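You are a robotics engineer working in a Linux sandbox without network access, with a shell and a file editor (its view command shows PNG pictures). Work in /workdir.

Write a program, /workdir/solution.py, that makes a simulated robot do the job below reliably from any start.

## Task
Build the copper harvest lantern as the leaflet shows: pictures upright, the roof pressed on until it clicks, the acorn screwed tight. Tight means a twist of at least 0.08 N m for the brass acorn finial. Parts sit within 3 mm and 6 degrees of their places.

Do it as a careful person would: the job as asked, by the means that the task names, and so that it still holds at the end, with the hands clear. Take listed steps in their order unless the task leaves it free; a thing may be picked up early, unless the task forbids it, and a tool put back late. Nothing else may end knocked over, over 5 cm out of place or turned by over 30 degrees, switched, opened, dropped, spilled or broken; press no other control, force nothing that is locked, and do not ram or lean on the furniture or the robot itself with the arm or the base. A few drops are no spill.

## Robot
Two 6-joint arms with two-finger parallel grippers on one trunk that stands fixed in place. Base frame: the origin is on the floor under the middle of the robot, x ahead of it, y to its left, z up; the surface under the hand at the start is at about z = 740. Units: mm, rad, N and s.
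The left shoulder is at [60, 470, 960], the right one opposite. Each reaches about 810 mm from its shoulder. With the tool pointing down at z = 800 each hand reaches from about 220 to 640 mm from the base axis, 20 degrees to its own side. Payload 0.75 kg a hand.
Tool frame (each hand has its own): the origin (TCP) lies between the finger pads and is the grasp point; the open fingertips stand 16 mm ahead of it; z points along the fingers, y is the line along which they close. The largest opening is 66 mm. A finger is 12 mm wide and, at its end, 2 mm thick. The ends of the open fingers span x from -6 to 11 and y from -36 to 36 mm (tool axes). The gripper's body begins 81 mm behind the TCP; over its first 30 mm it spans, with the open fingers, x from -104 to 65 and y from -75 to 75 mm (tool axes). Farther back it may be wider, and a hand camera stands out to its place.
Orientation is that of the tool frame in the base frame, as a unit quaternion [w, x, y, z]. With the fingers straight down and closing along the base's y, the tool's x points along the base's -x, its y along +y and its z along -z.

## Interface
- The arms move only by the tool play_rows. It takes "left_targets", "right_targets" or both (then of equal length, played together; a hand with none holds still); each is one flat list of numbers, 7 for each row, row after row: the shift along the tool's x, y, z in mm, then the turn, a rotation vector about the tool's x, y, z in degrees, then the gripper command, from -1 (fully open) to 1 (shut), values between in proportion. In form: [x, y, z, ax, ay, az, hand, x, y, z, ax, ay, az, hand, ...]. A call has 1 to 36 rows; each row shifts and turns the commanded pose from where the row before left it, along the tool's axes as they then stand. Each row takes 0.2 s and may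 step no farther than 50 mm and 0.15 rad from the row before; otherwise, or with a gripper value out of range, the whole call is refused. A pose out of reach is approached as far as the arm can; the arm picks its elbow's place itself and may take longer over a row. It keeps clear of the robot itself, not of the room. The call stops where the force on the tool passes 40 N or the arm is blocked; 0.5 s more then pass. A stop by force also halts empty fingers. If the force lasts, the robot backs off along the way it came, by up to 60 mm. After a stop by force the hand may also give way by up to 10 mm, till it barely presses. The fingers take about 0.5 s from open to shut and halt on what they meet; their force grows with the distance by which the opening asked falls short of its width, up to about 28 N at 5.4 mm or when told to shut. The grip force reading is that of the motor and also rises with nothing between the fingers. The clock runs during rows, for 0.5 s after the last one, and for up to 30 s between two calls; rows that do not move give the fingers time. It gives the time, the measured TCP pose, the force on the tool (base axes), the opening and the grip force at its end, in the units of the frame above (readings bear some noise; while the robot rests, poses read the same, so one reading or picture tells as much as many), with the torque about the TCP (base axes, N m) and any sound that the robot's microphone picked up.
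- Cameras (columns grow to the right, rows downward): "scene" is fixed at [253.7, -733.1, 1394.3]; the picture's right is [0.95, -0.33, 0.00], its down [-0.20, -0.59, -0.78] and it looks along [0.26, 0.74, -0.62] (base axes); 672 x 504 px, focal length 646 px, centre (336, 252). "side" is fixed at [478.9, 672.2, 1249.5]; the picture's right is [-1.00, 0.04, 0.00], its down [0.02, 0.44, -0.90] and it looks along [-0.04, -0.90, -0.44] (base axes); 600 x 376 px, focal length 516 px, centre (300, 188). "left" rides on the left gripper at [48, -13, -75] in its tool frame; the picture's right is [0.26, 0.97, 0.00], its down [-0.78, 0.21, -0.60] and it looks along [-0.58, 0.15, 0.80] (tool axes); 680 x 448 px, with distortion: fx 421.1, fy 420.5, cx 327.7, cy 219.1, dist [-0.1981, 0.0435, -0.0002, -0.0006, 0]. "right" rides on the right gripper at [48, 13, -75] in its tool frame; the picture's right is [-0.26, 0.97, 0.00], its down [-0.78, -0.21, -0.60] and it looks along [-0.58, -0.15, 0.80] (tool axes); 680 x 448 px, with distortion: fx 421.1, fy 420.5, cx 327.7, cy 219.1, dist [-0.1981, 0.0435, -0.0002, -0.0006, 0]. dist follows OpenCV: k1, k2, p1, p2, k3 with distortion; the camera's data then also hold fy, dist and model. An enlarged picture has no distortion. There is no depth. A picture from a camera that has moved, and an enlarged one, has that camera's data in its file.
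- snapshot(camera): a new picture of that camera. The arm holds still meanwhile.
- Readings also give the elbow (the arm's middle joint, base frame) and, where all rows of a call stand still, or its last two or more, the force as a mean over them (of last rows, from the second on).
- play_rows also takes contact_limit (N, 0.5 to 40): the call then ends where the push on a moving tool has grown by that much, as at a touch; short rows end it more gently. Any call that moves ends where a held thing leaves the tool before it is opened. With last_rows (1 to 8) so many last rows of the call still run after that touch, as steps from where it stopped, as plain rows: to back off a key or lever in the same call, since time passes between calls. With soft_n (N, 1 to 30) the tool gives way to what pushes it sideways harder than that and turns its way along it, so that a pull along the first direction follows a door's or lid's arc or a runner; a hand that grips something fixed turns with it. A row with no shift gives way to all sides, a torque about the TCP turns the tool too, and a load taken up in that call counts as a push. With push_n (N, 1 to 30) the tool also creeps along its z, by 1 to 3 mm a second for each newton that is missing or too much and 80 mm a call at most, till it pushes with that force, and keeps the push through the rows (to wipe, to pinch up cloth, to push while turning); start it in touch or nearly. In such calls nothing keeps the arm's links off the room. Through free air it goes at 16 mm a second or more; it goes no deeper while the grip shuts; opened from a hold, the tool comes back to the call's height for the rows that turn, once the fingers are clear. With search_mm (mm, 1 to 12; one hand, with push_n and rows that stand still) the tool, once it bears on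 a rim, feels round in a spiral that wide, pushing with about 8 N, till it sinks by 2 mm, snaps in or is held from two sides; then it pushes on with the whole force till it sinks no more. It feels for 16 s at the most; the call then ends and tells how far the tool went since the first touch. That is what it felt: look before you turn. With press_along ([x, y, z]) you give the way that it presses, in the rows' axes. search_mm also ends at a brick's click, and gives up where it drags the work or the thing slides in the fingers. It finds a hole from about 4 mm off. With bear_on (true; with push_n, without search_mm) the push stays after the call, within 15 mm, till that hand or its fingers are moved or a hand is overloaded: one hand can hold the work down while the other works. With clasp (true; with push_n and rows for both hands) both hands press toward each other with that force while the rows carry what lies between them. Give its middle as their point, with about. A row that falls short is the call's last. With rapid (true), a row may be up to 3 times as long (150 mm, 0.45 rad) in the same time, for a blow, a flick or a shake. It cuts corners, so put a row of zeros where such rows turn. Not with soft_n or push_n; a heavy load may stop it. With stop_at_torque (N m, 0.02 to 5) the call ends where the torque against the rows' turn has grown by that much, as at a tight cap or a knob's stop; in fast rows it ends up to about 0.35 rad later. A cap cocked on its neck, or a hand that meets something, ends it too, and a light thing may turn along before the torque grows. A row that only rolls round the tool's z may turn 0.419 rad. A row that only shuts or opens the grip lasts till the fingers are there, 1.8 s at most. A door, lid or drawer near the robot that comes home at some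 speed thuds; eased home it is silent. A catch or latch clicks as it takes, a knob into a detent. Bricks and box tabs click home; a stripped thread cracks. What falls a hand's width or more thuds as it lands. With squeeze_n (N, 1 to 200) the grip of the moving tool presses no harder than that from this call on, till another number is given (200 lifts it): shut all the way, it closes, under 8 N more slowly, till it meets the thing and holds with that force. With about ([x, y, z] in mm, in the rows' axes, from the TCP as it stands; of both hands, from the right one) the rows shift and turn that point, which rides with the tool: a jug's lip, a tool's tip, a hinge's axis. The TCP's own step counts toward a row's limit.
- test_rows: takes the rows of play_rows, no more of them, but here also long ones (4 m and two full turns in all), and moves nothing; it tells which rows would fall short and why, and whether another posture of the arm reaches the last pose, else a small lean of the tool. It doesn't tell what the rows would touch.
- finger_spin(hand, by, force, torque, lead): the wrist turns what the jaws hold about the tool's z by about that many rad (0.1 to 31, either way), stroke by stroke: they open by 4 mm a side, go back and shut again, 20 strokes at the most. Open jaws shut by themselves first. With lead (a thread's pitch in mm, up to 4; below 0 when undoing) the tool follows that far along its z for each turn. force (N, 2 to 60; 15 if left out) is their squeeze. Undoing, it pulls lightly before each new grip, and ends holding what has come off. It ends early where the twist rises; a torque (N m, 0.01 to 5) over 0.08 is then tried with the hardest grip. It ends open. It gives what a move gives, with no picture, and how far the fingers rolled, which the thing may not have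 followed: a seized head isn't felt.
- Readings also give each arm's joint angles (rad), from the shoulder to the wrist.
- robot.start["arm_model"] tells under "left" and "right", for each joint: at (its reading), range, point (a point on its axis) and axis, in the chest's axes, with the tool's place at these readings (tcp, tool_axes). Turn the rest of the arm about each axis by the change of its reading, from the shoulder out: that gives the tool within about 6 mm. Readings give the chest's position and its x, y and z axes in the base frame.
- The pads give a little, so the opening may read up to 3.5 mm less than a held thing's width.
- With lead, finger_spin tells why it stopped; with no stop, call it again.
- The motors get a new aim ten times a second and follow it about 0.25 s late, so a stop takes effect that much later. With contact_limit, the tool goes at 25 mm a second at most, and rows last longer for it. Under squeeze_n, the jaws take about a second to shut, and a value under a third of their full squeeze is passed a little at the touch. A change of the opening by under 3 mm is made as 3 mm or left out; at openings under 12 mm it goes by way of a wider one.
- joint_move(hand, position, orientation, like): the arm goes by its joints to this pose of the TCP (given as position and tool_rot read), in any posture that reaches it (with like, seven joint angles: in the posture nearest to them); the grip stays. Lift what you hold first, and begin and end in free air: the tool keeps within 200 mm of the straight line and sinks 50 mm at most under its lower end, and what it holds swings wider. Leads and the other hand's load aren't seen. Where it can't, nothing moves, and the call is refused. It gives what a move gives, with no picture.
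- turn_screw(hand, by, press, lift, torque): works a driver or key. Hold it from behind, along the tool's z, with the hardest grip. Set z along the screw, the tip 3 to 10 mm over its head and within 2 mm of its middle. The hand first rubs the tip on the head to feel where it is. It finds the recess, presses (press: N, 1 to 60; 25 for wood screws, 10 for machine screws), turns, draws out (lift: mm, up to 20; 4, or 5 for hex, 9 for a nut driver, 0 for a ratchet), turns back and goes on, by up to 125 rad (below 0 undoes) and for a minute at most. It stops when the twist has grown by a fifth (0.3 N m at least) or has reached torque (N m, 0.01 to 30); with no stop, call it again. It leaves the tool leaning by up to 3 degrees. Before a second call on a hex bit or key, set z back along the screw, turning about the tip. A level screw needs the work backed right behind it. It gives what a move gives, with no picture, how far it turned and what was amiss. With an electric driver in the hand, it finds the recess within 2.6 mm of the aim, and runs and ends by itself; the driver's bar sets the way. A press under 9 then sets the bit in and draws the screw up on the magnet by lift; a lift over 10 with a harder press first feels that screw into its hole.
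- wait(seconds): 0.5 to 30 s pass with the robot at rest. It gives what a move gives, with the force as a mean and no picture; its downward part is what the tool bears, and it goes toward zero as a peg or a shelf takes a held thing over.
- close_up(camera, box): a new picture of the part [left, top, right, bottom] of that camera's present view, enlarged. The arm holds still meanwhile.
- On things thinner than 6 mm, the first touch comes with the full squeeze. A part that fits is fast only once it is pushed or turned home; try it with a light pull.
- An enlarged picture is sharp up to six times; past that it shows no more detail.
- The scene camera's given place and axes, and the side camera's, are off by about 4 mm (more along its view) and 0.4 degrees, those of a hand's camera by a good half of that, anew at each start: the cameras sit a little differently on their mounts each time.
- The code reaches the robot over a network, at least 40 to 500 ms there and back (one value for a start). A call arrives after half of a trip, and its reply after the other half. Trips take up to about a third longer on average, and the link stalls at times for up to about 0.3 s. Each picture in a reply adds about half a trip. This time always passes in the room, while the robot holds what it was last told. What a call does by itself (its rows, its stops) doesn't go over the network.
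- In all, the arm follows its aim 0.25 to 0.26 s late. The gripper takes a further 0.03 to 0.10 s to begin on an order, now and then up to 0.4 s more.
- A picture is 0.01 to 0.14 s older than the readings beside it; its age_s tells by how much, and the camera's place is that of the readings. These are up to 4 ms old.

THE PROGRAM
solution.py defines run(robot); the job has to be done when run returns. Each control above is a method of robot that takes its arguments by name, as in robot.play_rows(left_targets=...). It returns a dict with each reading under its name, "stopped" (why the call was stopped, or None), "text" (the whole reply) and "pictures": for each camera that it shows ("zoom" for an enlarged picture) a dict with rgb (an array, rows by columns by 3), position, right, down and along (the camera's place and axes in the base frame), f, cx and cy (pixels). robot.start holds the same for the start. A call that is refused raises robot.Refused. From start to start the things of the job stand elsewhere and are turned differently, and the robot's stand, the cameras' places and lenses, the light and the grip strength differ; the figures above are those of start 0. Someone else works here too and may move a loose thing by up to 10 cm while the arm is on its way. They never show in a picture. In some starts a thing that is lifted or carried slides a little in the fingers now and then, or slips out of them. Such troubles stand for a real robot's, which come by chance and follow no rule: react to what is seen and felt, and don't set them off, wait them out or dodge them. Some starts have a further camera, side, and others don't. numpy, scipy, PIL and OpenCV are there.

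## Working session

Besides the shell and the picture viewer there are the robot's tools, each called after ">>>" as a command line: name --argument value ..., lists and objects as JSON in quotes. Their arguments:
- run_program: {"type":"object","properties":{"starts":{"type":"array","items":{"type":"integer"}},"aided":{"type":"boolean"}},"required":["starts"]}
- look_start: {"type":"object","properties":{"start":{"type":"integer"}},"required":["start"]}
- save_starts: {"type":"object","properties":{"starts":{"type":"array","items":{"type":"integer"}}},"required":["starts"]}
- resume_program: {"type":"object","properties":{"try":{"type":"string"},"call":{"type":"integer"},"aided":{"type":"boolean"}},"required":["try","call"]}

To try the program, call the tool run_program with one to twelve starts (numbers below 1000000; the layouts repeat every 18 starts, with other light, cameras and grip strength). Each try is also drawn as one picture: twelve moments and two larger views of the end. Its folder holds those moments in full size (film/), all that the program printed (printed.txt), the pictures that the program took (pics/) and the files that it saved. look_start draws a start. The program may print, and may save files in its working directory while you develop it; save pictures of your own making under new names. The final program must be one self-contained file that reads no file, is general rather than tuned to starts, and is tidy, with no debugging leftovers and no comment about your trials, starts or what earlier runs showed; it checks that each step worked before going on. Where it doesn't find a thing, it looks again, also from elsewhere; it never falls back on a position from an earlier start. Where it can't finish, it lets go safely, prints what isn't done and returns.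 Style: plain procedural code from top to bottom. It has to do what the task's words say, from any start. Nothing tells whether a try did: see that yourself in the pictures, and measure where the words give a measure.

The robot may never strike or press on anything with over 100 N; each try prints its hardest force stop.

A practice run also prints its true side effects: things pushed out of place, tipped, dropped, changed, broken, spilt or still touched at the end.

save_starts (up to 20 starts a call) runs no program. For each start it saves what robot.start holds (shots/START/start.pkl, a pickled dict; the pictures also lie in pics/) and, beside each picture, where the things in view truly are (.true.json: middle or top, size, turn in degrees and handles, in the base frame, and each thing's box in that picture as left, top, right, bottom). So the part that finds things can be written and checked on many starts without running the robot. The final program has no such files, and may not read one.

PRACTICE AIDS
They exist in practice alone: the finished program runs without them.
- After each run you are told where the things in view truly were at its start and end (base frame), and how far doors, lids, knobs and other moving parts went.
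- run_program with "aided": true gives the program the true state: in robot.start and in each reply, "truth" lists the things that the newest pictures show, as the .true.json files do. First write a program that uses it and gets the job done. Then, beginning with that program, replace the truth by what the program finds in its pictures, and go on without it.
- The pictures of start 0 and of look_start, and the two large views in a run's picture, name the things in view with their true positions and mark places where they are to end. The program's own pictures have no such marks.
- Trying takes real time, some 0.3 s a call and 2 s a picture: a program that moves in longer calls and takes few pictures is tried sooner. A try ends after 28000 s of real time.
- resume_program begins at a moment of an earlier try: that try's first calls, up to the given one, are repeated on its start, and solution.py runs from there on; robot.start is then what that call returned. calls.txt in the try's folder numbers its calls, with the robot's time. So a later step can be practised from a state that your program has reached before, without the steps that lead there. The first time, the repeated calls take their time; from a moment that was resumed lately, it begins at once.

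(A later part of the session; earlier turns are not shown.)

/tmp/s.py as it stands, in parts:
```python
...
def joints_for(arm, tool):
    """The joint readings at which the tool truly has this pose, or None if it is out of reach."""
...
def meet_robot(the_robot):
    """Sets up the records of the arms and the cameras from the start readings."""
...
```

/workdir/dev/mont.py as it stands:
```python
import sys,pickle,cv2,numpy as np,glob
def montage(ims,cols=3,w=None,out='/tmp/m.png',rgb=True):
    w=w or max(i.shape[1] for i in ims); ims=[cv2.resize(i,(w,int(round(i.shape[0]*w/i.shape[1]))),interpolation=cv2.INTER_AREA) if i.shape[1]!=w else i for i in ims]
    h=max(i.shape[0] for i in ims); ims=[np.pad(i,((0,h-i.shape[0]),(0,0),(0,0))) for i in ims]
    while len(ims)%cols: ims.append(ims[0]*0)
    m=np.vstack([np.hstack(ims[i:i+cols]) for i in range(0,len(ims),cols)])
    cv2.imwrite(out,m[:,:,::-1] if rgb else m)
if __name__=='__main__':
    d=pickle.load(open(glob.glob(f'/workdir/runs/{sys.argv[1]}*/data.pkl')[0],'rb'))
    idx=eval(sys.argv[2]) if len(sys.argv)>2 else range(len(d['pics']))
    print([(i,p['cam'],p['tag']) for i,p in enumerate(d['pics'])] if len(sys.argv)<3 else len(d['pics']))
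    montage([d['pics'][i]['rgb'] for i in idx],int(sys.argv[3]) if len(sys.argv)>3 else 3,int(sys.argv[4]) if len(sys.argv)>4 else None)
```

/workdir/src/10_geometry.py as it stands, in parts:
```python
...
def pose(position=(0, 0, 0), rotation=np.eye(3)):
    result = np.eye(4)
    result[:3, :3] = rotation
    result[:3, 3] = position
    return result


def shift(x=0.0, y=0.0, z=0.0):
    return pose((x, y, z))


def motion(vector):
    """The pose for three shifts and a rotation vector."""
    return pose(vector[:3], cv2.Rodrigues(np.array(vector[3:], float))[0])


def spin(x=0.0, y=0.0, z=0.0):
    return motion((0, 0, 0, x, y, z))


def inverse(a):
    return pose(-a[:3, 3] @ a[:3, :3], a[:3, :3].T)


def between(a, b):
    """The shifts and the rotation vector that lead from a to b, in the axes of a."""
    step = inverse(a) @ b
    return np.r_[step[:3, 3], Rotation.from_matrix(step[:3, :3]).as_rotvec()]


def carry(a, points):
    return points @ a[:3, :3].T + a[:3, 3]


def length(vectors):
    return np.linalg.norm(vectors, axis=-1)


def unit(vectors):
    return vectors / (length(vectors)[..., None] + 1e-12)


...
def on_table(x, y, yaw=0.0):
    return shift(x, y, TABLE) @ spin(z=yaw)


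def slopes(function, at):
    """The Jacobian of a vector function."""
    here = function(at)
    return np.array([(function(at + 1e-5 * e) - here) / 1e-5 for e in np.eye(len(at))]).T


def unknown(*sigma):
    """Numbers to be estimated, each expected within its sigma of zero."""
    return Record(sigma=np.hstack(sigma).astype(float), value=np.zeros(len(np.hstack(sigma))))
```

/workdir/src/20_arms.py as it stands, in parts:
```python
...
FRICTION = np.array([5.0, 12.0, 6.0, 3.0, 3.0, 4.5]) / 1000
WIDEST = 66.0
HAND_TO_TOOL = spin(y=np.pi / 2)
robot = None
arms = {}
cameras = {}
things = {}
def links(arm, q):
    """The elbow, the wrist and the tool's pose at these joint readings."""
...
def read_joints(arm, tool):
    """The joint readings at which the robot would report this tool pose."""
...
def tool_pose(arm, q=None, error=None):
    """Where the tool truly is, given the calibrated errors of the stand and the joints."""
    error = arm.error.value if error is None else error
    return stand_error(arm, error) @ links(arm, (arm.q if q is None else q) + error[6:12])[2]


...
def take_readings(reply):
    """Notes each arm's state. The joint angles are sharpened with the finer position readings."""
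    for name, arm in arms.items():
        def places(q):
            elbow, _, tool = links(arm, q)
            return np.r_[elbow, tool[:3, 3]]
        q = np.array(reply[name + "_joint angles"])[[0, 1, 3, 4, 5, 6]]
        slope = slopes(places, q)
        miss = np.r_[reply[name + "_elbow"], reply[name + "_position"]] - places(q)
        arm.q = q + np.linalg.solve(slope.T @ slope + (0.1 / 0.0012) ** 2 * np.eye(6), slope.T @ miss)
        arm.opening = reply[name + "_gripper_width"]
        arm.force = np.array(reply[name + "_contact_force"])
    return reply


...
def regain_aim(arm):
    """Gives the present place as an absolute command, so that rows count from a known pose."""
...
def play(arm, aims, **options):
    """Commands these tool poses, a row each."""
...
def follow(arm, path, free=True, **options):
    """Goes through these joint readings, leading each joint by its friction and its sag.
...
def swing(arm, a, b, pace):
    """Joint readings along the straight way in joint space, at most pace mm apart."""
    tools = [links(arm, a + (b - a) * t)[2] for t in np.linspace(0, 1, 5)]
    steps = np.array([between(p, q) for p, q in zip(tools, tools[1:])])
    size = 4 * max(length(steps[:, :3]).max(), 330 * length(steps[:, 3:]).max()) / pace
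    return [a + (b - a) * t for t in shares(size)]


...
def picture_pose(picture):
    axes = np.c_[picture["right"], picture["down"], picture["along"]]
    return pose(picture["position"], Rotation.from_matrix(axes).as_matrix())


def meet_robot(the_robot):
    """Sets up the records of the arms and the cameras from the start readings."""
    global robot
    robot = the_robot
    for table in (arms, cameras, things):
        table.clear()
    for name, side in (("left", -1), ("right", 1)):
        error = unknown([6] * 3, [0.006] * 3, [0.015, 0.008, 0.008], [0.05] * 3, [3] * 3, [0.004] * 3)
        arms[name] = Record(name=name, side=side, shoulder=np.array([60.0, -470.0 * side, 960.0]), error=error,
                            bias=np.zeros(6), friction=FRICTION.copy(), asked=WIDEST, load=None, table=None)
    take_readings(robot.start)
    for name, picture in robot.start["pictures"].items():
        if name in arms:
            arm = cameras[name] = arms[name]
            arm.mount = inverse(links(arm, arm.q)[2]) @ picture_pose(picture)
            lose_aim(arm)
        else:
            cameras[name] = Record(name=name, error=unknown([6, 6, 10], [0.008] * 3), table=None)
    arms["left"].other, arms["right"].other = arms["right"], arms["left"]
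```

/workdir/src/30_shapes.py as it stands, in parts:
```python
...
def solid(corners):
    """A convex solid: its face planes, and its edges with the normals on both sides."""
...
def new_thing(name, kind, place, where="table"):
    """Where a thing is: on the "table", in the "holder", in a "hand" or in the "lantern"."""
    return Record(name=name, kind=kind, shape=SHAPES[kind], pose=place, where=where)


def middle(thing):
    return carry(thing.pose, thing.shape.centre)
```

```bash
cd /workdir/src
python3 - <<'E'
s=open('20_arms.py').read()
s=s.replace("""            arm.mount = inverse(links(arm, arm.q)[2]) @ picture_pose(picture)
""","""            tool = links(arm, np.array(robot.start["arm_model"][name]["at"])[JOINTS])[2]
            arm.mount = pose((47.8, 12.8 * arm.side, -75), (inverse(tool) @ picture_pose(picture))[:3, :3])
            arm.offset = pose(picture["position"] - (tool @ arm.mount)[:3, 3])
""").replace("""[[0, 1, 3, 4, 5, 6]]""","[JOINTS]").replace("WIDEST = 66.0","JOINTS = [0, 1, 3, 4, 5, 6]\nWIDEST = 66.0")
open('20_arms.py','w').write(s)
E
cat > 40_vision.py <<'E'
# ---------------------------------------------------------------- pictures

VIEW_PLAY = ([0.4] * 3, [0.001] * 3)
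ON_TABLE = ([8, 8, 0.3], [0.002, 0.002, 0.15])
GOOD, FAIR = 0.62, 0.5


def camera_pose(view, error=None):
    camera = view.camera
    error = camera.error.value if error is None else error
    if camera.name not in arms:
        return view.given @ motion(error)
    return tool_pose(camera, view.q, error) @ motion(error[12:]) @ camera.mount


def pixels(view, points):
    seen = (points - view.pose[:3, 3]) @ view.pose[:3, :3]
    return seen[..., :2] / np.maximum(seen[..., 2:], 1) * view.focal + view.centre


def in_picture(view, spots, border=4):
    return ((spots > border) & (spots < view.size - 1 - border)).all(-1)


def sample(image, spots):
    spots = np.atleast_3d(spots.astype(np.float32).T).T
    return cv2.remap(image, spots[..., 0], spots[..., 1], cv2.INTER_LINEAR, borderMode=cv2.BORDER_REPLICATE)


def table_colour(view, logs):
    """The colour of the table: what is bright and cool among the pixels where the table must be."""
    spots = pixels(view, np.array(list(product(range(230, 680, 8), range(-450, 550, 8), [TABLE]))))
    seen = sample(logs, spots[in_picture(view, spots)])[0]
    seen = seen[seen.mean(1) > np.percentile(seen.mean(1), 92) - 0.45]
    warmth = seen[:, 0] - seen[:, 2]
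    return np.median(seen[warmth <= np.percentile(warmth, 60)], axis=0)


def make_view(name, picture):
    """A picture without distortion, with its colours taken against the table's, and its camera."""
    camera = cameras[name]
    rgb = np.asarray(picture["rgb"], np.float32)
    view = Record(camera=camera, given=picture_pose(picture), play=unknown(*VIEW_PLAY), size=np.array(rgb.shape[1::-1]),
                  focal=np.array([picture["f"], picture.get("fy", picture["f"])]),
                  centre=np.array([picture["cx"], picture["cy"]]) - 0.5)
    if "dist" in picture:
        lens = np.array([[view.focal[0], 0, view.centre[0]], [0, view.focal[1], view.centre[1]], [0, 0, 1]])
        rgb = cv2.undistort(rgb, lens, np.array(picture["dist"], float))
    if name in arms:
        view.q = read_joints(camera, inverse(camera.offset) @ view.given @ inverse(camera.mount))
    view.pose = camera_pose(view)
    view.rgb = cv2.GaussianBlur(rgb, (0, 0), 0.8) + 12
    logs = np.log(view.rgb)
    if camera.table is None:
        camera.table, camera.wide = table_colour(view, logs), view
    view.tint = cv2.transform(logs - camera.table, np.array([[1 / 3] * 3, [1, -1, 0], [0, 1, -1]]))
    view.warmth = view.tint[..., 1] + view.tint[..., 2]
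    view.robot = ((view.tint[..., 0] < -0.7) & (view.warmth < 0.3)).astype(np.float32)
    return view


def snapshot(name):
    return make_view(name, robot.snapshot(camera=name)["pictures"][name])


def present_view(name):
    """A camera's whole field of view as it is placed now, without a picture."""
    wide = cameras[name].wide
    view = Record(camera=wide.camera, given=wide.given, q=arms[name].q if name in arms else None,
                  focal=wide.focal, centre=wide.centre, size=wide.size)
    view.pose = camera_pose(view)
    return view


def close_up(name, points, margin=25):
    """An enlarged picture that shows these points with a margin in mm."""
    view = present_view(name)
    spots = pixels(view, points)
    reach = margin * view.focal[0] / length(points.mean(0) - view.pose[:3, 3])
    box = np.r_[np.clip(spots.min(0) - reach, 0, view.size - 60), np.clip(spots.max(0) + reach, 60, view.size)]
    box[2:] = np.maximum(box[2:], box[:2] + 60)
    return make_view(name, robot.close_up(camera=name, box=box.round().astype(int).tolist())["pictures"]["zoom"])


# ---------------------------------------------------------------- fitting shapes to edges

def hidden(solids, eye, points, beyond=-0.4):
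    """Which lines of sight from the eye to the points, and so far beyond, pass through a solid."""
    rays, ends = unit(points - eye), length(points - eye) + beyond
    result = np.zeros(len(points), bool)
    for one in solids:
        centre = one.centre - eye
        near = np.nonzero(~result & (centre @ centre - (rays @ centre) ** 2 < one.radius ** 2))[0]
        if len(near):
            rate = rays[near] @ one.planes[:, :3].T + 1e-12
            meet = -(one.planes[:, :3] @ eye + one.planes[:, 3] + 0.05) / rate
            result[near] = (np.where(rate < 0, meet, 0).max(1)
                            < np.minimum(np.where(rate > 0, meet, np.inf).min(1), ends[near]))
    return result


def hidden_by(others, eye, points, beyond=-0.4):
    result = np.zeros(len(points), bool)
    rays = unit(points - eye)
    for other in others:
        centre = middle(other) - eye
        near = np.nonzero(~result & (centre @ centre - (rays @ centre) ** 2 < other.shape.radius ** 2))[0]
        if len(near):
            back = inverse(other.pose)
            result[near] = hidden(other.shape.bulk, carry(back, eye), carry(back, points[near]), beyond)
    return result


def others_than(thing):
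    return [other for other in things.values() if other.name != thing.name]


def outline(view, thing):
    """The thing's edge points that the view should show, with their normals in the picture."""
    edges, solids = thing.shape.edges, thing.shape.bulk
    eye = carry(inverse(thing.pose), view.pose[:3, 3])
    rays = unit(eye - edges.points)
    first, second = (rays * edges.first).sum(1), (rays * edges.second).sum(1)
    rim = (first > 0) != (second > 0)
    points = carry(thing.pose, edges.points)
    index = np.nonzero((rim | ((first > 0.1) & (second > 0.1) & edges.sharp))
                       & in_picture(view, pixels(view, points)))[0]
    index = index[::1 + len(index) // 900]
    outward = edges.first + edges.second
    index = index[~hidden(solids, eye, edges.points[index] + 0.1 * outward[index])]
    index = index[~hidden_by(others_than(thing), view.pose[:3, 3], points[index])]
    rays, outward = rays[index], outward[index]
    across = np.cross(edges.along[index], rays)
    weight = edges.weight[index] * length(across)
    across = unit(np.where(edges.sharp[index, None], across * np.sign((across * outward).sum(1))[:, None],
                           outward - (outward * rays).sum(1)[:, None] * rays))
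    outer = rim[index] & ~hidden(solids, eye, edges.points[index] + 1.5 * across, 2000)
    return Record(view=view, thing=thing, points=edges.points[index], outer=outer, weight=weight,
                  normals=unit((across @ thing.pose[:3, :3].T @ view.pose[:3, :3])[:, :2]),
                  scale=view.focal[0] / length(eye - thing.shape.centre))


def match(view, thing, reach):
    """Seeks each edge point along its normal, up to reach mm away; None if too little shows.

    From afar only the outer edges count, where the thing's warm colour gives way to a cooler one.
    """
    found = outline(view, thing)
    if len(found.points) < 8:
        return None
    spots, normals = pixels(view, carry(thing.pose, found.points)), found.normals
    found.weight = found.weight * (sample(view.robot, spots - normals * max(2, found.scale))[0] < 0.5)
    span = int(np.ceil(max(2, reach * found.scale)))
    steps = np.arange(-span - 2, span + 3)
    lines = spots[:, None] + steps[:, None] * normals[:, None]
    sideways = normals[:, None, ::-1] * [-1.5, 1.5]
    colours = (sample(view.rgb, lines - sideways) + sample(view.rgb, lines) + sample(view.rgb, lines + sideways)) / 3
    rise = length(colours[:, 2:] - colours[:, :-2]) / 2 / colours.mean((1, 2))[:, None]
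    if reach > 2.5:
        warmth = np.log(colours[..., 0] / colours[..., 2])
        cooling = (warmth[:, :-2] - warmth[:, 2:]) / 2
        rise = np.where(cooling > 0.012, np.minimum(rise, 6 * cooling), 0) * found.outer[:, None]
    peaks = (rise[:, 1:-1] >= rise[:, :-2]) & (rise[:, 1:-1] > rise[:, 2:])
    merit = peaks * np.sqrt(rise[:, 1:-1]) * np.exp(-(steps[2:-2] / span) ** 2)
    best = merit.argmax(1)
    before, top, after = (rise[np.arange(len(best)), best + k] for k in range(3))
    found.offsets = steps[2:-2][best] + np.clip((before - after) / np.minimum(2 * (before + after) - 4 * top, -1e-9), -0.5, 0.5)
    found.spots = spots + found.offsets[:, None] * normals
    found.strength = (merit.max(1) > 0) * np.clip((top - 0.02) / 0.05, 0, 1)
    found.reach = reach
    return found


def loosen(thing, sigma=ON_TABLE, pivot=None):
    """Lets the next fit move the thing, by about sigma along and about the axes of the pivot."""
    thing.play = unknown(*sigma)
    thing.pivot = pose(middle(thing)) if pivot is None else pivot
    thing.prior = inverse(thing.pivot) @ thing.pose
    return thing


def adjust(matches, loose, calibrate=False):
    """One step of least squares on the loose things, the views and, if asked, the calibration."""
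    views = list({id(m.view): m.view for m in matches}.values())
    unknowns = [item.play for item in loose + views] + [c.error for c in cameras.values() if calibrate]
    ends = np.cumsum([len(u.sigma) for u in unknowns])
    columns = {id(u): np.arange(end - len(u.sigma), end) for u, end in zip(unknowns, ends)}
    firmness = np.concatenate([1 / u.sigma ** 2 for u in unknowns])
    chains = {}
    for view in views:
        firmness[columns[id(view.play)]] /= 1 + np.sum((view.play.value / view.play.sigma) ** 2) / 30
        chains[id(view)] = chain = np.zeros((6, ends[-1]))
        chain[:, columns[id(view.play)]] = np.eye(6)
        if calibrate:
            error, here = view.camera.error, camera_pose(view)
            chain[:, columns[id(error)]] = slopes(lambda e: between(here, camera_pose(view, e)), error.value)
    normal, pull = np.diag(firmness), firmness * np.concatenate([u.value for u in unknowns])
    for m in matches:
        view, thing = m.view, m.thing
        seen = carry(inverse(view.pose) @ thing.pose, m.points)
        miss = ((seen[:, :2] / seen[:, 2:] * view.focal + view.centre - m.spots) * m.normals).sum(1)
        gain = m.normals * view.focal / seen[:, 2:]
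        gain = np.c_[gain, -(gain * seen[:, :2]).sum(1) / seen[:, 2]]
        rows, chain = -np.c_[gain, np.cross(seen, gain)], chains[id(view)]
        if any(thing is other for other in loose):
            to_pivot = inverse(thing.pivot) @ view.pose
            gain = gain @ to_pivot[:3, :3].T
            rows = np.c_[rows, gain, np.cross(carry(to_pivot, seen), gain)]
            chain = np.r_[chain, np.eye(ends[-1])[columns[id(thing.play)]]]
        noise = max(0.5, 0.25 * m.scale)
        weight = m.weight * m.strength / (1 + (miss / max(1.5 * noise, 0.4 * m.reach * m.scale)) ** 2) ** 2 / (8 * noise ** 2)
        normal += chain.T @ (rows.T @ (rows * weight[:, None])) @ chain
        pull += chain.T @ (rows.T @ (weight * miss))
    step = np.linalg.solve(normal, pull)
    for u in unknowns:
        u.value = u.value - step[columns[id(u)]]
    for thing in loose:
        thing.pose = thing.pivot @ motion(thing.play.value) @ thing.prior
    for view in views:
        view.pose = camera_pose(view) @ motion(view.play.value)


def match_all(views, shown, reach):
    matches = (match(view, thing, reach) for view in views for thing in shown)
    return [m for m in matches if m is not None]


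def fit(views, loose, fixed=(), reaches=(6, 4, 2.5, 1.5, 1.2)):
    """Moves the loose things onto the edges in the views; the fixed ones only steady the views."""
    for reach in reaches:
        matches = match_all(views, [*loose, *fixed], reach)
        for _ in range(2 if matches else 0):
            adjust(matches, loose)


def agreement(views, shown):
    """The share of the things' outer edges in sight that the pictures bear out."""
    hits, total = 0.0, 6.0
    for m in match_all(views, shown, 2.6):
        weight = m.weight * m.outer
        hits += (weight * np.minimum(2 * m.strength, 1))[np.abs(m.offsets) < max(1.0, 0.8 * m.scale)].sum()
        total += weight.sum()
    return hits / total


# ---------------------------------------------------------------- finding things

CELL = 4.0
AREA_X, AREA_Y = np.arange(180, 760, CELL), np.arange(-520, 640, CELL)


def plane_map(view, image, z):
    """The image laid onto the level plane at this height, a pixel for each cell of the area."""
    cells = np.array([[0, CELL, AREA_X[0]], [CELL, 0, AREA_Y[0]], [0, 0, z]]) - np.outer(view.pose[:3, 3], [0, 0, 1])
    lens = np.array([[view.focal[0], 0, view.centre[0]], [0, view.focal[1], view.centre[1]], [0, 0, 1]])
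    warp = lens @ view.pose[:3, :3].T @ cells
    laid = cv2.warpPerspective(image, warp, (len(AREA_Y), len(AREA_X)), flags=cv2.INTER_LINEAR | cv2.WARP_INVERSE_MAP)
    ahead = warp[2, 0] * np.arange(len(AREA_Y)) + warp[2, 1] * np.arange(len(AREA_X))[:, None] + warp[2, 2] > 30
    return laid * ahead[..., None]


def likeness(view, thing):
    """For each pixel, how far it speaks for the thing (-1 to 1), and whether it could show it."""
    def near(colour, spread):
        return np.exp(-0.5 * (((view.tint - np.float32(colour)) / np.float32(spread)) ** 2).sum(-1))
    own = near(thing.shape.colour, (0.4, 0.12, 0.17))
    share = own / (own + 3 * near((-0.15, 0, 0), (0.35, 0.05, 0.06)) + 0.06)
    free = 1 - view.robot
    for other in others_than(thing):
        for one in other.shape.bulk:
            corners = pixels(view, carry(other.pose, np.array([edge[:2] for edge in one.edges]).reshape(-1, 3)))
            if in_picture(view, corners, -300).all():
                cv2.fillConvexPoly(free, cv2.convexHull(corners.round().astype(np.int32)), 0)
    return np.dstack([(2 * share - 1) * free, free]).astype(np.float32)


def likely_places(thing, views, count=7):
    """The poses on the table at which most of the thing's body would show its colour."""
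    shape, images, levels, guesses = thing.shape, [likeness(view, thing) for view in views], {}, []
    body = shape.body[np.random.default_rng(0).choice(len(shape.body), 60)]
    body = np.r_[body, shape.skin[::max(1, len(shape.skin) // 40)]]
    for rest in shape.rests:
        round_one = shape.turns == 0 and rest[2, 2] > 0.9
        for yaw in np.radians([0] if round_one else np.arange(0, 360 / max(shape.turns, 1), 10)):
            score = 0
            for x, y, z in carry(spin(z=yaw) @ rest, body):
                z = 6 * round(z / 6)
                if z not in levels:
                    both = sum(plane_map(view, image, TABLE + z) for view, image in zip(views, images))
                    levels[z] = np.pad(both[..., 0] / (both[..., 1] + 0.4), 30, constant_values=-1)
                i, j = 30 + round(x / CELL), 30 + round(y / CELL)
                score = score + levels[z][i:i + len(AREA_X), j:j + len(AREA_Y)]
            for i, j in np.argwhere((score == ndimage.maximum_filter(score, 7)) & (score > -0.2 * len(body)) & (score != 0)):
                guesses.append((score[i, j], on_table(AREA_X[i], AREA_Y[j], yaw) @ rest))
    places = []
    for _, place in sorted(guesses, key=lambda guess: -guess[0])[:400]:
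        if not any(alike(shape, place, other, 14, 0.45) for other in places):
            places.append(place)
    return places[:count]


def gap_between(shape, a, b):
    """By how many mm and rad two poses of a shape differ, leaving its symmetry aside."""
    distance = length(carry(a, shape.centre) - carry(b, shape.centre))
    if shape.turns == 0:
        return distance, np.arccos(np.clip(a[:3, 2] @ b[:3, 2], -1, 1))
    return distance, min(length(between(a @ spin(z=yaw), b)[3:]) for yaw in (0, np.pi))


def alike(shape, a, b, distance, angle):
    gap = gap_between(shape, a, b)
    return gap[0] < distance and gap[1] < angle


def best_views(thing, views, count=3):
    """The views that show the most of the thing, in the most detail."""
    def merit(view):
        points = carry(thing.pose, thing.shape.skin[::1 + len(thing.shape.skin) // 40])
        spots, eye = pixels(view, points), view.pose[:3, 3]
        clear = in_picture(view, spots) & (sample(view.robot, spots)[0] < 0.5) & ~hidden_by(others_than(thing), eye, points)
        return clear.mean() ** 2 * view.focal[0] / length(middle(thing) - eye)
    return sorted(views, key=merit, reverse=True)[:count]


def try_places(thing, places, views, sigma=ON_TABLE, pivot=None, reaches=(8, 5, 3, 1.5)):
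    """Fits the thing from each of these poses; gives the best agreement and its pose."""
    results = [(0.0, thing.pose)]
    for place in places:
        trial = loosen(new_thing(thing.name, thing.kind, place), sigma, pivot)
        copies = [Record(**{**vars(view), "play": Record(**vars(view.play))}) for view in best_views(trial, views)]
        fit(copies, [trial], reaches=reaches)
        results.append((agreement(copies, [trial]), trial.pose))
    return max(results, key=lambda result: result[0])


def find(name, kind, views, least=FAIR):
    """Seeks a thing all over the table and notes it if it is there."""
    thing = new_thing(name, kind, np.eye(4))
    quality, thing.pose = try_places(thing, likely_places(thing, views), views)
    if quality > least:
        things[name] = thing
    return quality > least


E
```

```text
(no output)
```

```bash
cd /workdir; export OMP_NUM_THREADS=1; cat src/[1234]0_*.py > /tmp/s.py; cat > dev/sv.py <<'E'
exec(open('/tmp/s.py').read())
import pickle,sys
np.set_printoptions(precision=2,suppress=True,linewidth=220)
class R: pass
r=R(); r.start=pickle.load(open('/workdir/shots/0/start.pkl','rb')); meet_robot(r); a=arms['right']
rng=np.random.default_rng(1)
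def cam(q,e): return tool_pose(a,q,e)@motion(e[12:])@a.mount
G=np.array([(x,y,z) for x,y,z in[(0,0,16),(-104,0,-93),(-104,0,-132),(62,13,-71),(0,78,-75),(0,-78,-75)]],float)
def safe(q):
    P=carry(links(a,q)[2],G); return P[:,2].min()>925 and (P[:,0]-(P[:,2]-740)*.45).max()<660
C=[]
pts=np.array(list(product(range(300,620,40),range(-300,350,50),[780])),float)
while len(C)<2500:
    q=rng.uniform([0,-.6,.5,-1.3,.4,-2.2],[1.5,1.1,2.3,1.3,2.1,2.6])
    if not safe(q): continue
    c=cam(q,np.zeros(18)); 
    if c[2,2]>-.6: continue
    hit=c[:3,3]+c[:3,2]*(780-c[2,3])/c[2,2]; d=length(hit-c[:3,3])
    if not(380<hit[0]<520 and -150<hit[1]<120 and 330<d<560): continue
    J=slopes(lambda e:between(c,cam(q,e)),np.zeros(18))/np.array([.6,.6,.6,.0015,.0015,.0015])[:,None]; C.append((q,J.T@J,hit,d))
W=[]
while len(W)<150:
    t=pose([rng.uniform(270,620),rng.uniform(-350,50),rng.uniform(760,980)])@spin(z=rng.uniform(-1,2.5))@spin(y=np.pi-rng.uniform(0,.7)); q=joints_for(a,t)
    if q is not None: W.append(slopes(lambda e:between(t,tool_pose(a,q,e))*[1,1,1,100,100,100],np.zeros(18)))
M=sum(w.T@w for w in W)/len(W); P0=np.diag(1/a.error.sigma**2)
cost=lambda H:np.sqrt(np.trace(M@np.linalg.inv(H)))
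for n in(5,6,8):
    sel=list(rng.choice(len(C),n))
    for it in range(3):
        for k in range(n):
            H=P0+sum(C[i][1] for j,i in enumerate(sel) if j!=k); sel[k]=int(np.argmin([cost(H+c[1]) for c in C]))
    print(n,cost(P0+sum(C[i][1] for i in sel)))
    for i in sorted(sel,key=lambda i:C[i][0][5]): print('  ',C[i][0].round(2).tolist(),C[i][2],round(C[i][3]),links(a,C[i][0])[2][:3,3])
E
python3 dev/sv.py
```

```text
5 0.7895602598545282
   [1.38, 1.0, 0.53, -1.1, 2.01, -1.78] [393.16 -88.88 780.  ] 337 [ 315.84   -7.17 1000.2 ]
   [0.75, -0.6, 2.27, -0.42, 0.94, -1.16] [454.43 -40.98 780.  ] 510 [ 310.73 -325.87 1053.54]
   [0.09, 0.71, 1.11, 1.01, 2.09, -0.07] [417.3   -8.09 780.  ] 453 [ 456.52 -286.07 1010.33]
   [0.06, 0.69, 1.04, 0.88, 1.43, 2.45] [ 417.01 -145.53  780.  ] 388 [ 589.83 -285.18  979.18]
   [1.37, 0.2, 1.8, -0.62, 0.88, 2.47] [ 434.79 -139.5   780.  ] 365 [240.25 -42.72 948.76]
6 0.7400920804284972
   [1.38, 1.0, 0.53, -1.1, 2.01, -1.78] [393.16 -88.88 780.  ] 337 [ 315.84   -7.17 1000.2 ]
   [1.1, -0.56, 2.29, -0.71, 0.83, -1.06] [382.1   82.87 780.  ] 535 [ 281.98 -244.14 1065.89]
   [0.05, -0.13, 2.26, 1.01, 1.28, -0.33] [ 489.01 -123.62  780.  ] 408 [ 322.64 -296.05  990.13]
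   [0.09, 0.71, 1.11, 1.01, 2.09, -0.07] [417.3   -8.09 780.  ] 453 [ 456.52 -286.07 1010.33]
   [1.29, 0.8, 0.7, -0.3, 1.61, 1.77] [459.38 -78.96 780.  ] 381 [269.1   53.82 956.13]
   [0.06, 0.69, 1.04, 0.88, 1.43, 2.45] [ 417.01 -145.53  780.  ] 388 [ 589.83 -285.18  979.18]
8 0.6696527432341963
   [1.38, 1.0, 0.53, -1.1, 2.01, -1.78] [393.16 -88.88 780.  ] 337 [ 315.84   -7.17 1000.2 ]
   [0.1, -0.36, 2.18, 0.38, 1.28, -0.89] [ 488.14 -147.73  780.  ] 455 [ 303.21 -373.12  999.93]
   [1.33, 0.28, 1.95, -1.13, 1.5, -0.3] [ 515.83 -143.14  780.  ] 371 [ 314.09 -185.65  971.86]
   [0.09, 0.71, 1.11, 1.01, 2.09, -0.07] [417.3   -8.09 780.  ] 453 [ 456.52 -286.07 1010.33]
   [1.29, 0.8, 0.7, -0.3, 1.61, 1.77] [459.38 -78.96 780.  ] 381 [269.1   53.82 956.13]
   [1.33, -0.43, 2.29, -0.23, 0.41, 1.85] [482.21   8.63 780.  ] 521 [ 166.05 -113.72 1046.93]
   [0.06, 0.69, 1.04, 0.88, 1.43, 2.45] [ 417.01 -145.53  780.  ] 388 [ 589.83 -285.18  979.18]
   [0.06, 0.69, 1.04, 0.88, 1.43, 2.45] [ 417.01 -145.53  780.  ] 388 [ 589.83 -285.18  979.18]
```

```bash
cd /workdir/src
cat > 60_survey.py <<'E'
# ---------------------------------------------------------------- survey and calibration

ASIDE = np.array([-1.3, -0.3, 1.75, 0, 1.7, 0])
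SURVEY = np.array([[1.38, 1.0, 0.53, -1.1, 2.01, -1.78], [1.1, -0.56, 2.29, -0.71, 0.83, -1.06],
                   [0.05, -0.13, 2.26, 1.01, 1.28, -0.33], [0.09, 0.71, 1.11, 1.01, 2.09, -0.07],
                   [1.29, 0.8, 0.7, -0.3, 1.61, 1.77], [0.06, 0.69, 1.04, 0.88, 1.43, 2.45]])
LARGE, SMALL = ("frame", "roof", "holder"), ("candle", "ring", "acorn")
IN_SLOT = ([6, 0.6, 0.4], [0.05, 0.004, 0.015])


def fixed_cameras():
    return [name for name in cameras if name not in arms]


def line_up(view):
    """Turns and shifts the view of an uncalibrated hand camera onto the things known so far."""
    spots, normals = [np.zeros((0, 2))], [np.zeros((0, 2))]
    for thing in things.values():
        found = outline(view, thing)
        keep = found.outer & (np.random.default_rng(0).random(len(found.outer)) < found.weight / 2)
        spots.append(pixels(view, carry(thing.pose, found.points[keep])) - view.centre)
        normals.append(found.normals[keep])
    spots, normals = np.vstack(spots), np.vstack(normals)
    if len(spots) < 30:
        return False
    slope = np.dstack(np.gradient(cv2.GaussianBlur(view.warmth * (1 - view.robot), (0, 0), 2.5))[::-1])
    slope /= length(slope)[..., None] + 0.02
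    shifts, trials = np.array(list(product(range(-81, 82, 3), repeat=2))), []
    for roll in np.radians(np.arange(-9, 10, 3)):
        seen = sample(slope, shifts[:, None] + spots @ spin(z=roll)[:2, :2] + view.centre)
        score = -(seen * normals).sum((1, 2))
        across, down = shifts[score.argmax()] / view.focal
        trials.append((score.max(), between(np.eye(4), spin(z=roll) @ spin(down, -across))))
    view.play = unknown([12] * 3, [0.1] * 3)
    view.play.value = max(trials, key=lambda trial: trial[0])[1]
    view.pose = camera_pose(view) @ motion(view.play.value)
    fit([view], [], list(things.values()), (16, 12, 8, 5, 3, 3))
    return agreement([view], things.values()) > 0.4


def loosen_resting(thing):
    if thing.where == "holder":
        return loosen(thing, IN_SLOT, thing.pose)
    return loosen(thing)


def find_panes(views):
    """Tells which slot of the holder has which kind of pane, and how each pane stands in it."""
    slots = {f"slot {k}": things["holder"].pose @ shift(0, y, SLOT_FLOOR) for k, y in enumerate(SLOTS)}
    things.update({name: new_thing(name, "narrow", place, "holder") for name, place in slots.items()})
    trials = [{kind: try_places(new_thing(name, kind, place), [place], views, IN_SLOT, place) for kind in PANE_HALF}
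              for name, place in slots.items()]
    trials.sort(key=lambda trial: trial["narrow"][0] - trial["wide"][0])
    for name in slots:
        del things[name]
    for trial, (kind, order) in zip(trials, product(PANE_HALF, ("first", "second"))):
        name = f"{order} {kind} pane"
        things[name] = new_thing(name, kind, trial[kind][1], "holder")


def calibrate(views, reaches):
    loose = [loosen_resting(thing) for thing in things.values()]
    for reach in reaches:
        matches = match_all(views, loose, reach)
        for _ in range(2):
            adjust(matches, loose, calibrate=True)


def survey():
    """Looks at the table from many sides, finds the things and calibrates the arms on them."""
    for arm in arms.values():
        follow(arm, swing(arm, arm.q, np.r_[arm.q[0], ASIDE[1:]], 42) + swing(arm, np.r_[arm.q[0], ASIDE[1:]], ASIDE, 42))
        regain_aim(arm)
    fixed = [snapshot(name) for name in fixed_cameras()]
    for kind in LARGE:
        find(kind, kind, fixed, GOOD)
    moving = []
    for arm in arms.values():
        for q in SURVEY:
            follow(arm, swing(arm, arm.q, q, 42))
            moving.append(snapshot(arm.name))
        follow(arm, swing(arm, arm.q, ASIDE, 42))
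    return settle_survey(fixed, moving)


def settle_survey(fixed, moving):
    views = fixed + [view for view in moving if line_up(view)]
    loose = [loosen(thing) for thing in things.values()]
    matches = match_all(views, loose, 3)
    for slack in (10, 10, 4, 2, 1, 1):
        for view in views:
            view.play.sigma = slack * np.hstack(VIEW_PLAY)
        adjust(matches, loose, calibrate=True)
    views = fixed + moving
    for view in views:
        view.play, view.pose = unknown(*VIEW_PLAY), camera_pose(view)
    calibrate(views, (5, 3))
    for kind in LARGE + SMALL:
        if kind not in things or agreement(best_views(things[kind], views), [things[kind]]) < FAIR:
            things.pop(kind, None)
            find(kind, kind, views)
        if kind == "holder" and kind in things:
            find_panes(views)
    calibrate(views, (2.5, 1.5, 1.2))
    return views


E
cat > ../dev/hooks.py <<'E'


# ---------------------------------------------------------------- development only
import pickle as _pickle, time as _time, traceback as _tb
class _Tape:
    def __init__(s, r): s.r = r; s.start = r.start; s.Refused = r.Refused; s.f = open('tape.pkl', 'wb'); s.n = 0; s.put('start', {}, r.start)
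    def put(s, name, kw, reply):
        reply = dict(reply)
        if 'pictures' in reply:
            reply['pictures'] = {k: {**p, 'rgb': cv2.imencode('.png', p['rgb'], [cv2.IMWRITE_PNG_COMPRESSION, 1])[1]} for k, p in reply['pictures'].items()}
        _pickle.dump((name, kw, reply), s.f); s.f.flush()
    def __getattr__(s, name):
        def call(**kw):
            s.n += 1
            try: reply = getattr(s.r, name)(**kw)
            except s.Refused as e: s.put(name, kw, {'refused': str(e)}); raise
            s.put(name, kw, reply); return reply
        return call
_run = run
def run(r):
    np.set_printoptions(precision=2, suppress=True, linewidth=200)
    cv2.setNumThreads(1); t = _time.process_time()
    _run(r if hasattr(r, 'replay') else _Tape(r)); print('cpu', round(_time.process_time() - t))
E
cat > ../dev/build.py <<'E'
import glob,sys
parts=[open(f).read() for f in sorted(glob.glob('/workdir/src/[0-9]*.py'))]
s=''.join(parts)
if 'final' not in sys.argv:
    extra=[open('/workdir/dev/'+a+'.py').read() for a in sys.argv[1:]]
    s='import os; os.environ["OMP_NUM_THREADS"]=os.environ["OPENBLAS_NUM_THREADS"]="1"\n'+s+''.join(extra)+open('/workdir/dev/hooks.py').read()
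open('/workdir/solution.py','w').write(s); print(len(s.splitlines()),'lines')
E
cat > ../dev/x_survey.py <<'E'
def run(r):
    meet_robot(r)
    global settle_survey
    if not hasattr(r,'replay'): settle_survey=lambda f,m:None
    return survey()
E
cat > ../dev/rp.py <<'E'
"""offline replay helpers"""
import os; os.environ["OMP_NUM_THREADS"]=os.environ["OPENBLAS_NUM_THREADS"]="1"
import glob,pickle,sys,time,json
for f in sorted(glob.glob('/workdir/src/[0-9]*.py')): exec(compile(open(f).read(),f,'exec'))
cv2.setNumThreads(1)
np.set_printoptions(precision=2,suppress=True,linewidth=200)
from mont import montage
from kin import truth
class End(Exception): pass
def load_tape(d):
    f=open(glob.glob(f'/workdir/runs/{d}*/tape.pkl')[0] if '/' not in d else d+'/tape.pkl','rb'); out=[]
    while True:
        try: out.append(pickle.load(f))
        except EOFError: return out
def decode(reply):
    if 'pictures' in reply: reply={**reply,'pictures':{k:{**p,'rgb':cv2.imdecode(p['rgb'],1)} for k,p in reply['pictures'].items()}}
    return reply
class Replay:
    replay=True
    class Refused(Exception): pass
    def __init__(s,d,stop=None): s.t=load_tape(d); s.n=0; s.start=decode(s.t[0][2]); s.stop=stop
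    def __getattr__(s,name):
        def call(**kw):
            s.n+=1
            if s.n>=len(s.t) or s.n==s.stop: raise End('end of tape')
            nm,k,reply=s.t[s.n]
            if nm!=name: raise End(f'call {s.n}: tape has {nm}, asked {name}')
            if 'refused' in reply: raise s.Refused(reply['refused'])
            return decode(reply)
        return call
def draw(view,shown=None,scale=1):
    im=cv2.resize((view.rgb-12).clip(0,255).astype(np.uint8),None,fx=scale,fy=scale,interpolation=cv2.INTER_CUBIC)
    for t in (things.values() if shown is None else shown):
        o=outline(view,t)
        for u,k in zip(pixels(view,carry(t.pose,o.points)),o.outer): cv2.circle(im,tuple(np.round(((u+.5)*scale-.5)*8).astype(int)),5,(0,255,0) if k else (0,255,255),-1,cv2.LINE_AA,3)
    return im
E
cd ..; python3 dev/build.py x_survey; cd dev; python3 - <<'E'
from rp import *
class R: pass
r=R(); r.start=pickle.load(open('/workdir/shots/0/start.pkl','rb')); meet_robot(r); a=arms['right']
G=np.array([(x,y,z) for x,y,z in[(0,0,16),(-104,0,-93),(-104,0,-132),(62,13,-71),(0,78,-75),(0,-78,-75)]],float)
L=[a.q,np.r_[a.q[0],ASIDE[1:]],ASIDE,*SURVEY,ASIDE]
for p,q in zip(L,L[1:]):
    path=swing(a,p,q,42); P=np.vstack([carry(links(a,x)[2],G) for x in path]); print(len(path),P[:,2].min(),(P[:,0]-(P[:,2]-740)*.45).max(),P[:,1].max())
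E
```

```text
931 lines
7 1058.6070029482792 247.19641156274326 -165.23834580670146
17 1084.6043213113282 224.83324608029636 -262.157981185584
36 951.3515225914034 424.8516077035759 99.51297984471844
12 980.1976192744667 218.37390552660065 90.2984615199103
25 941.3084257475125 299.2833802857986 -196.95062282152128
7 967.7219248442409 500.68805339118956 -264.36457847726035
21 915.4362833165668 499.1856545699515 126.14234697211914
20 918.5970327223378 529.4296843653269 110.59083771826622
21 975.6130308517254 524.012410902666 -315.46248909402186
```

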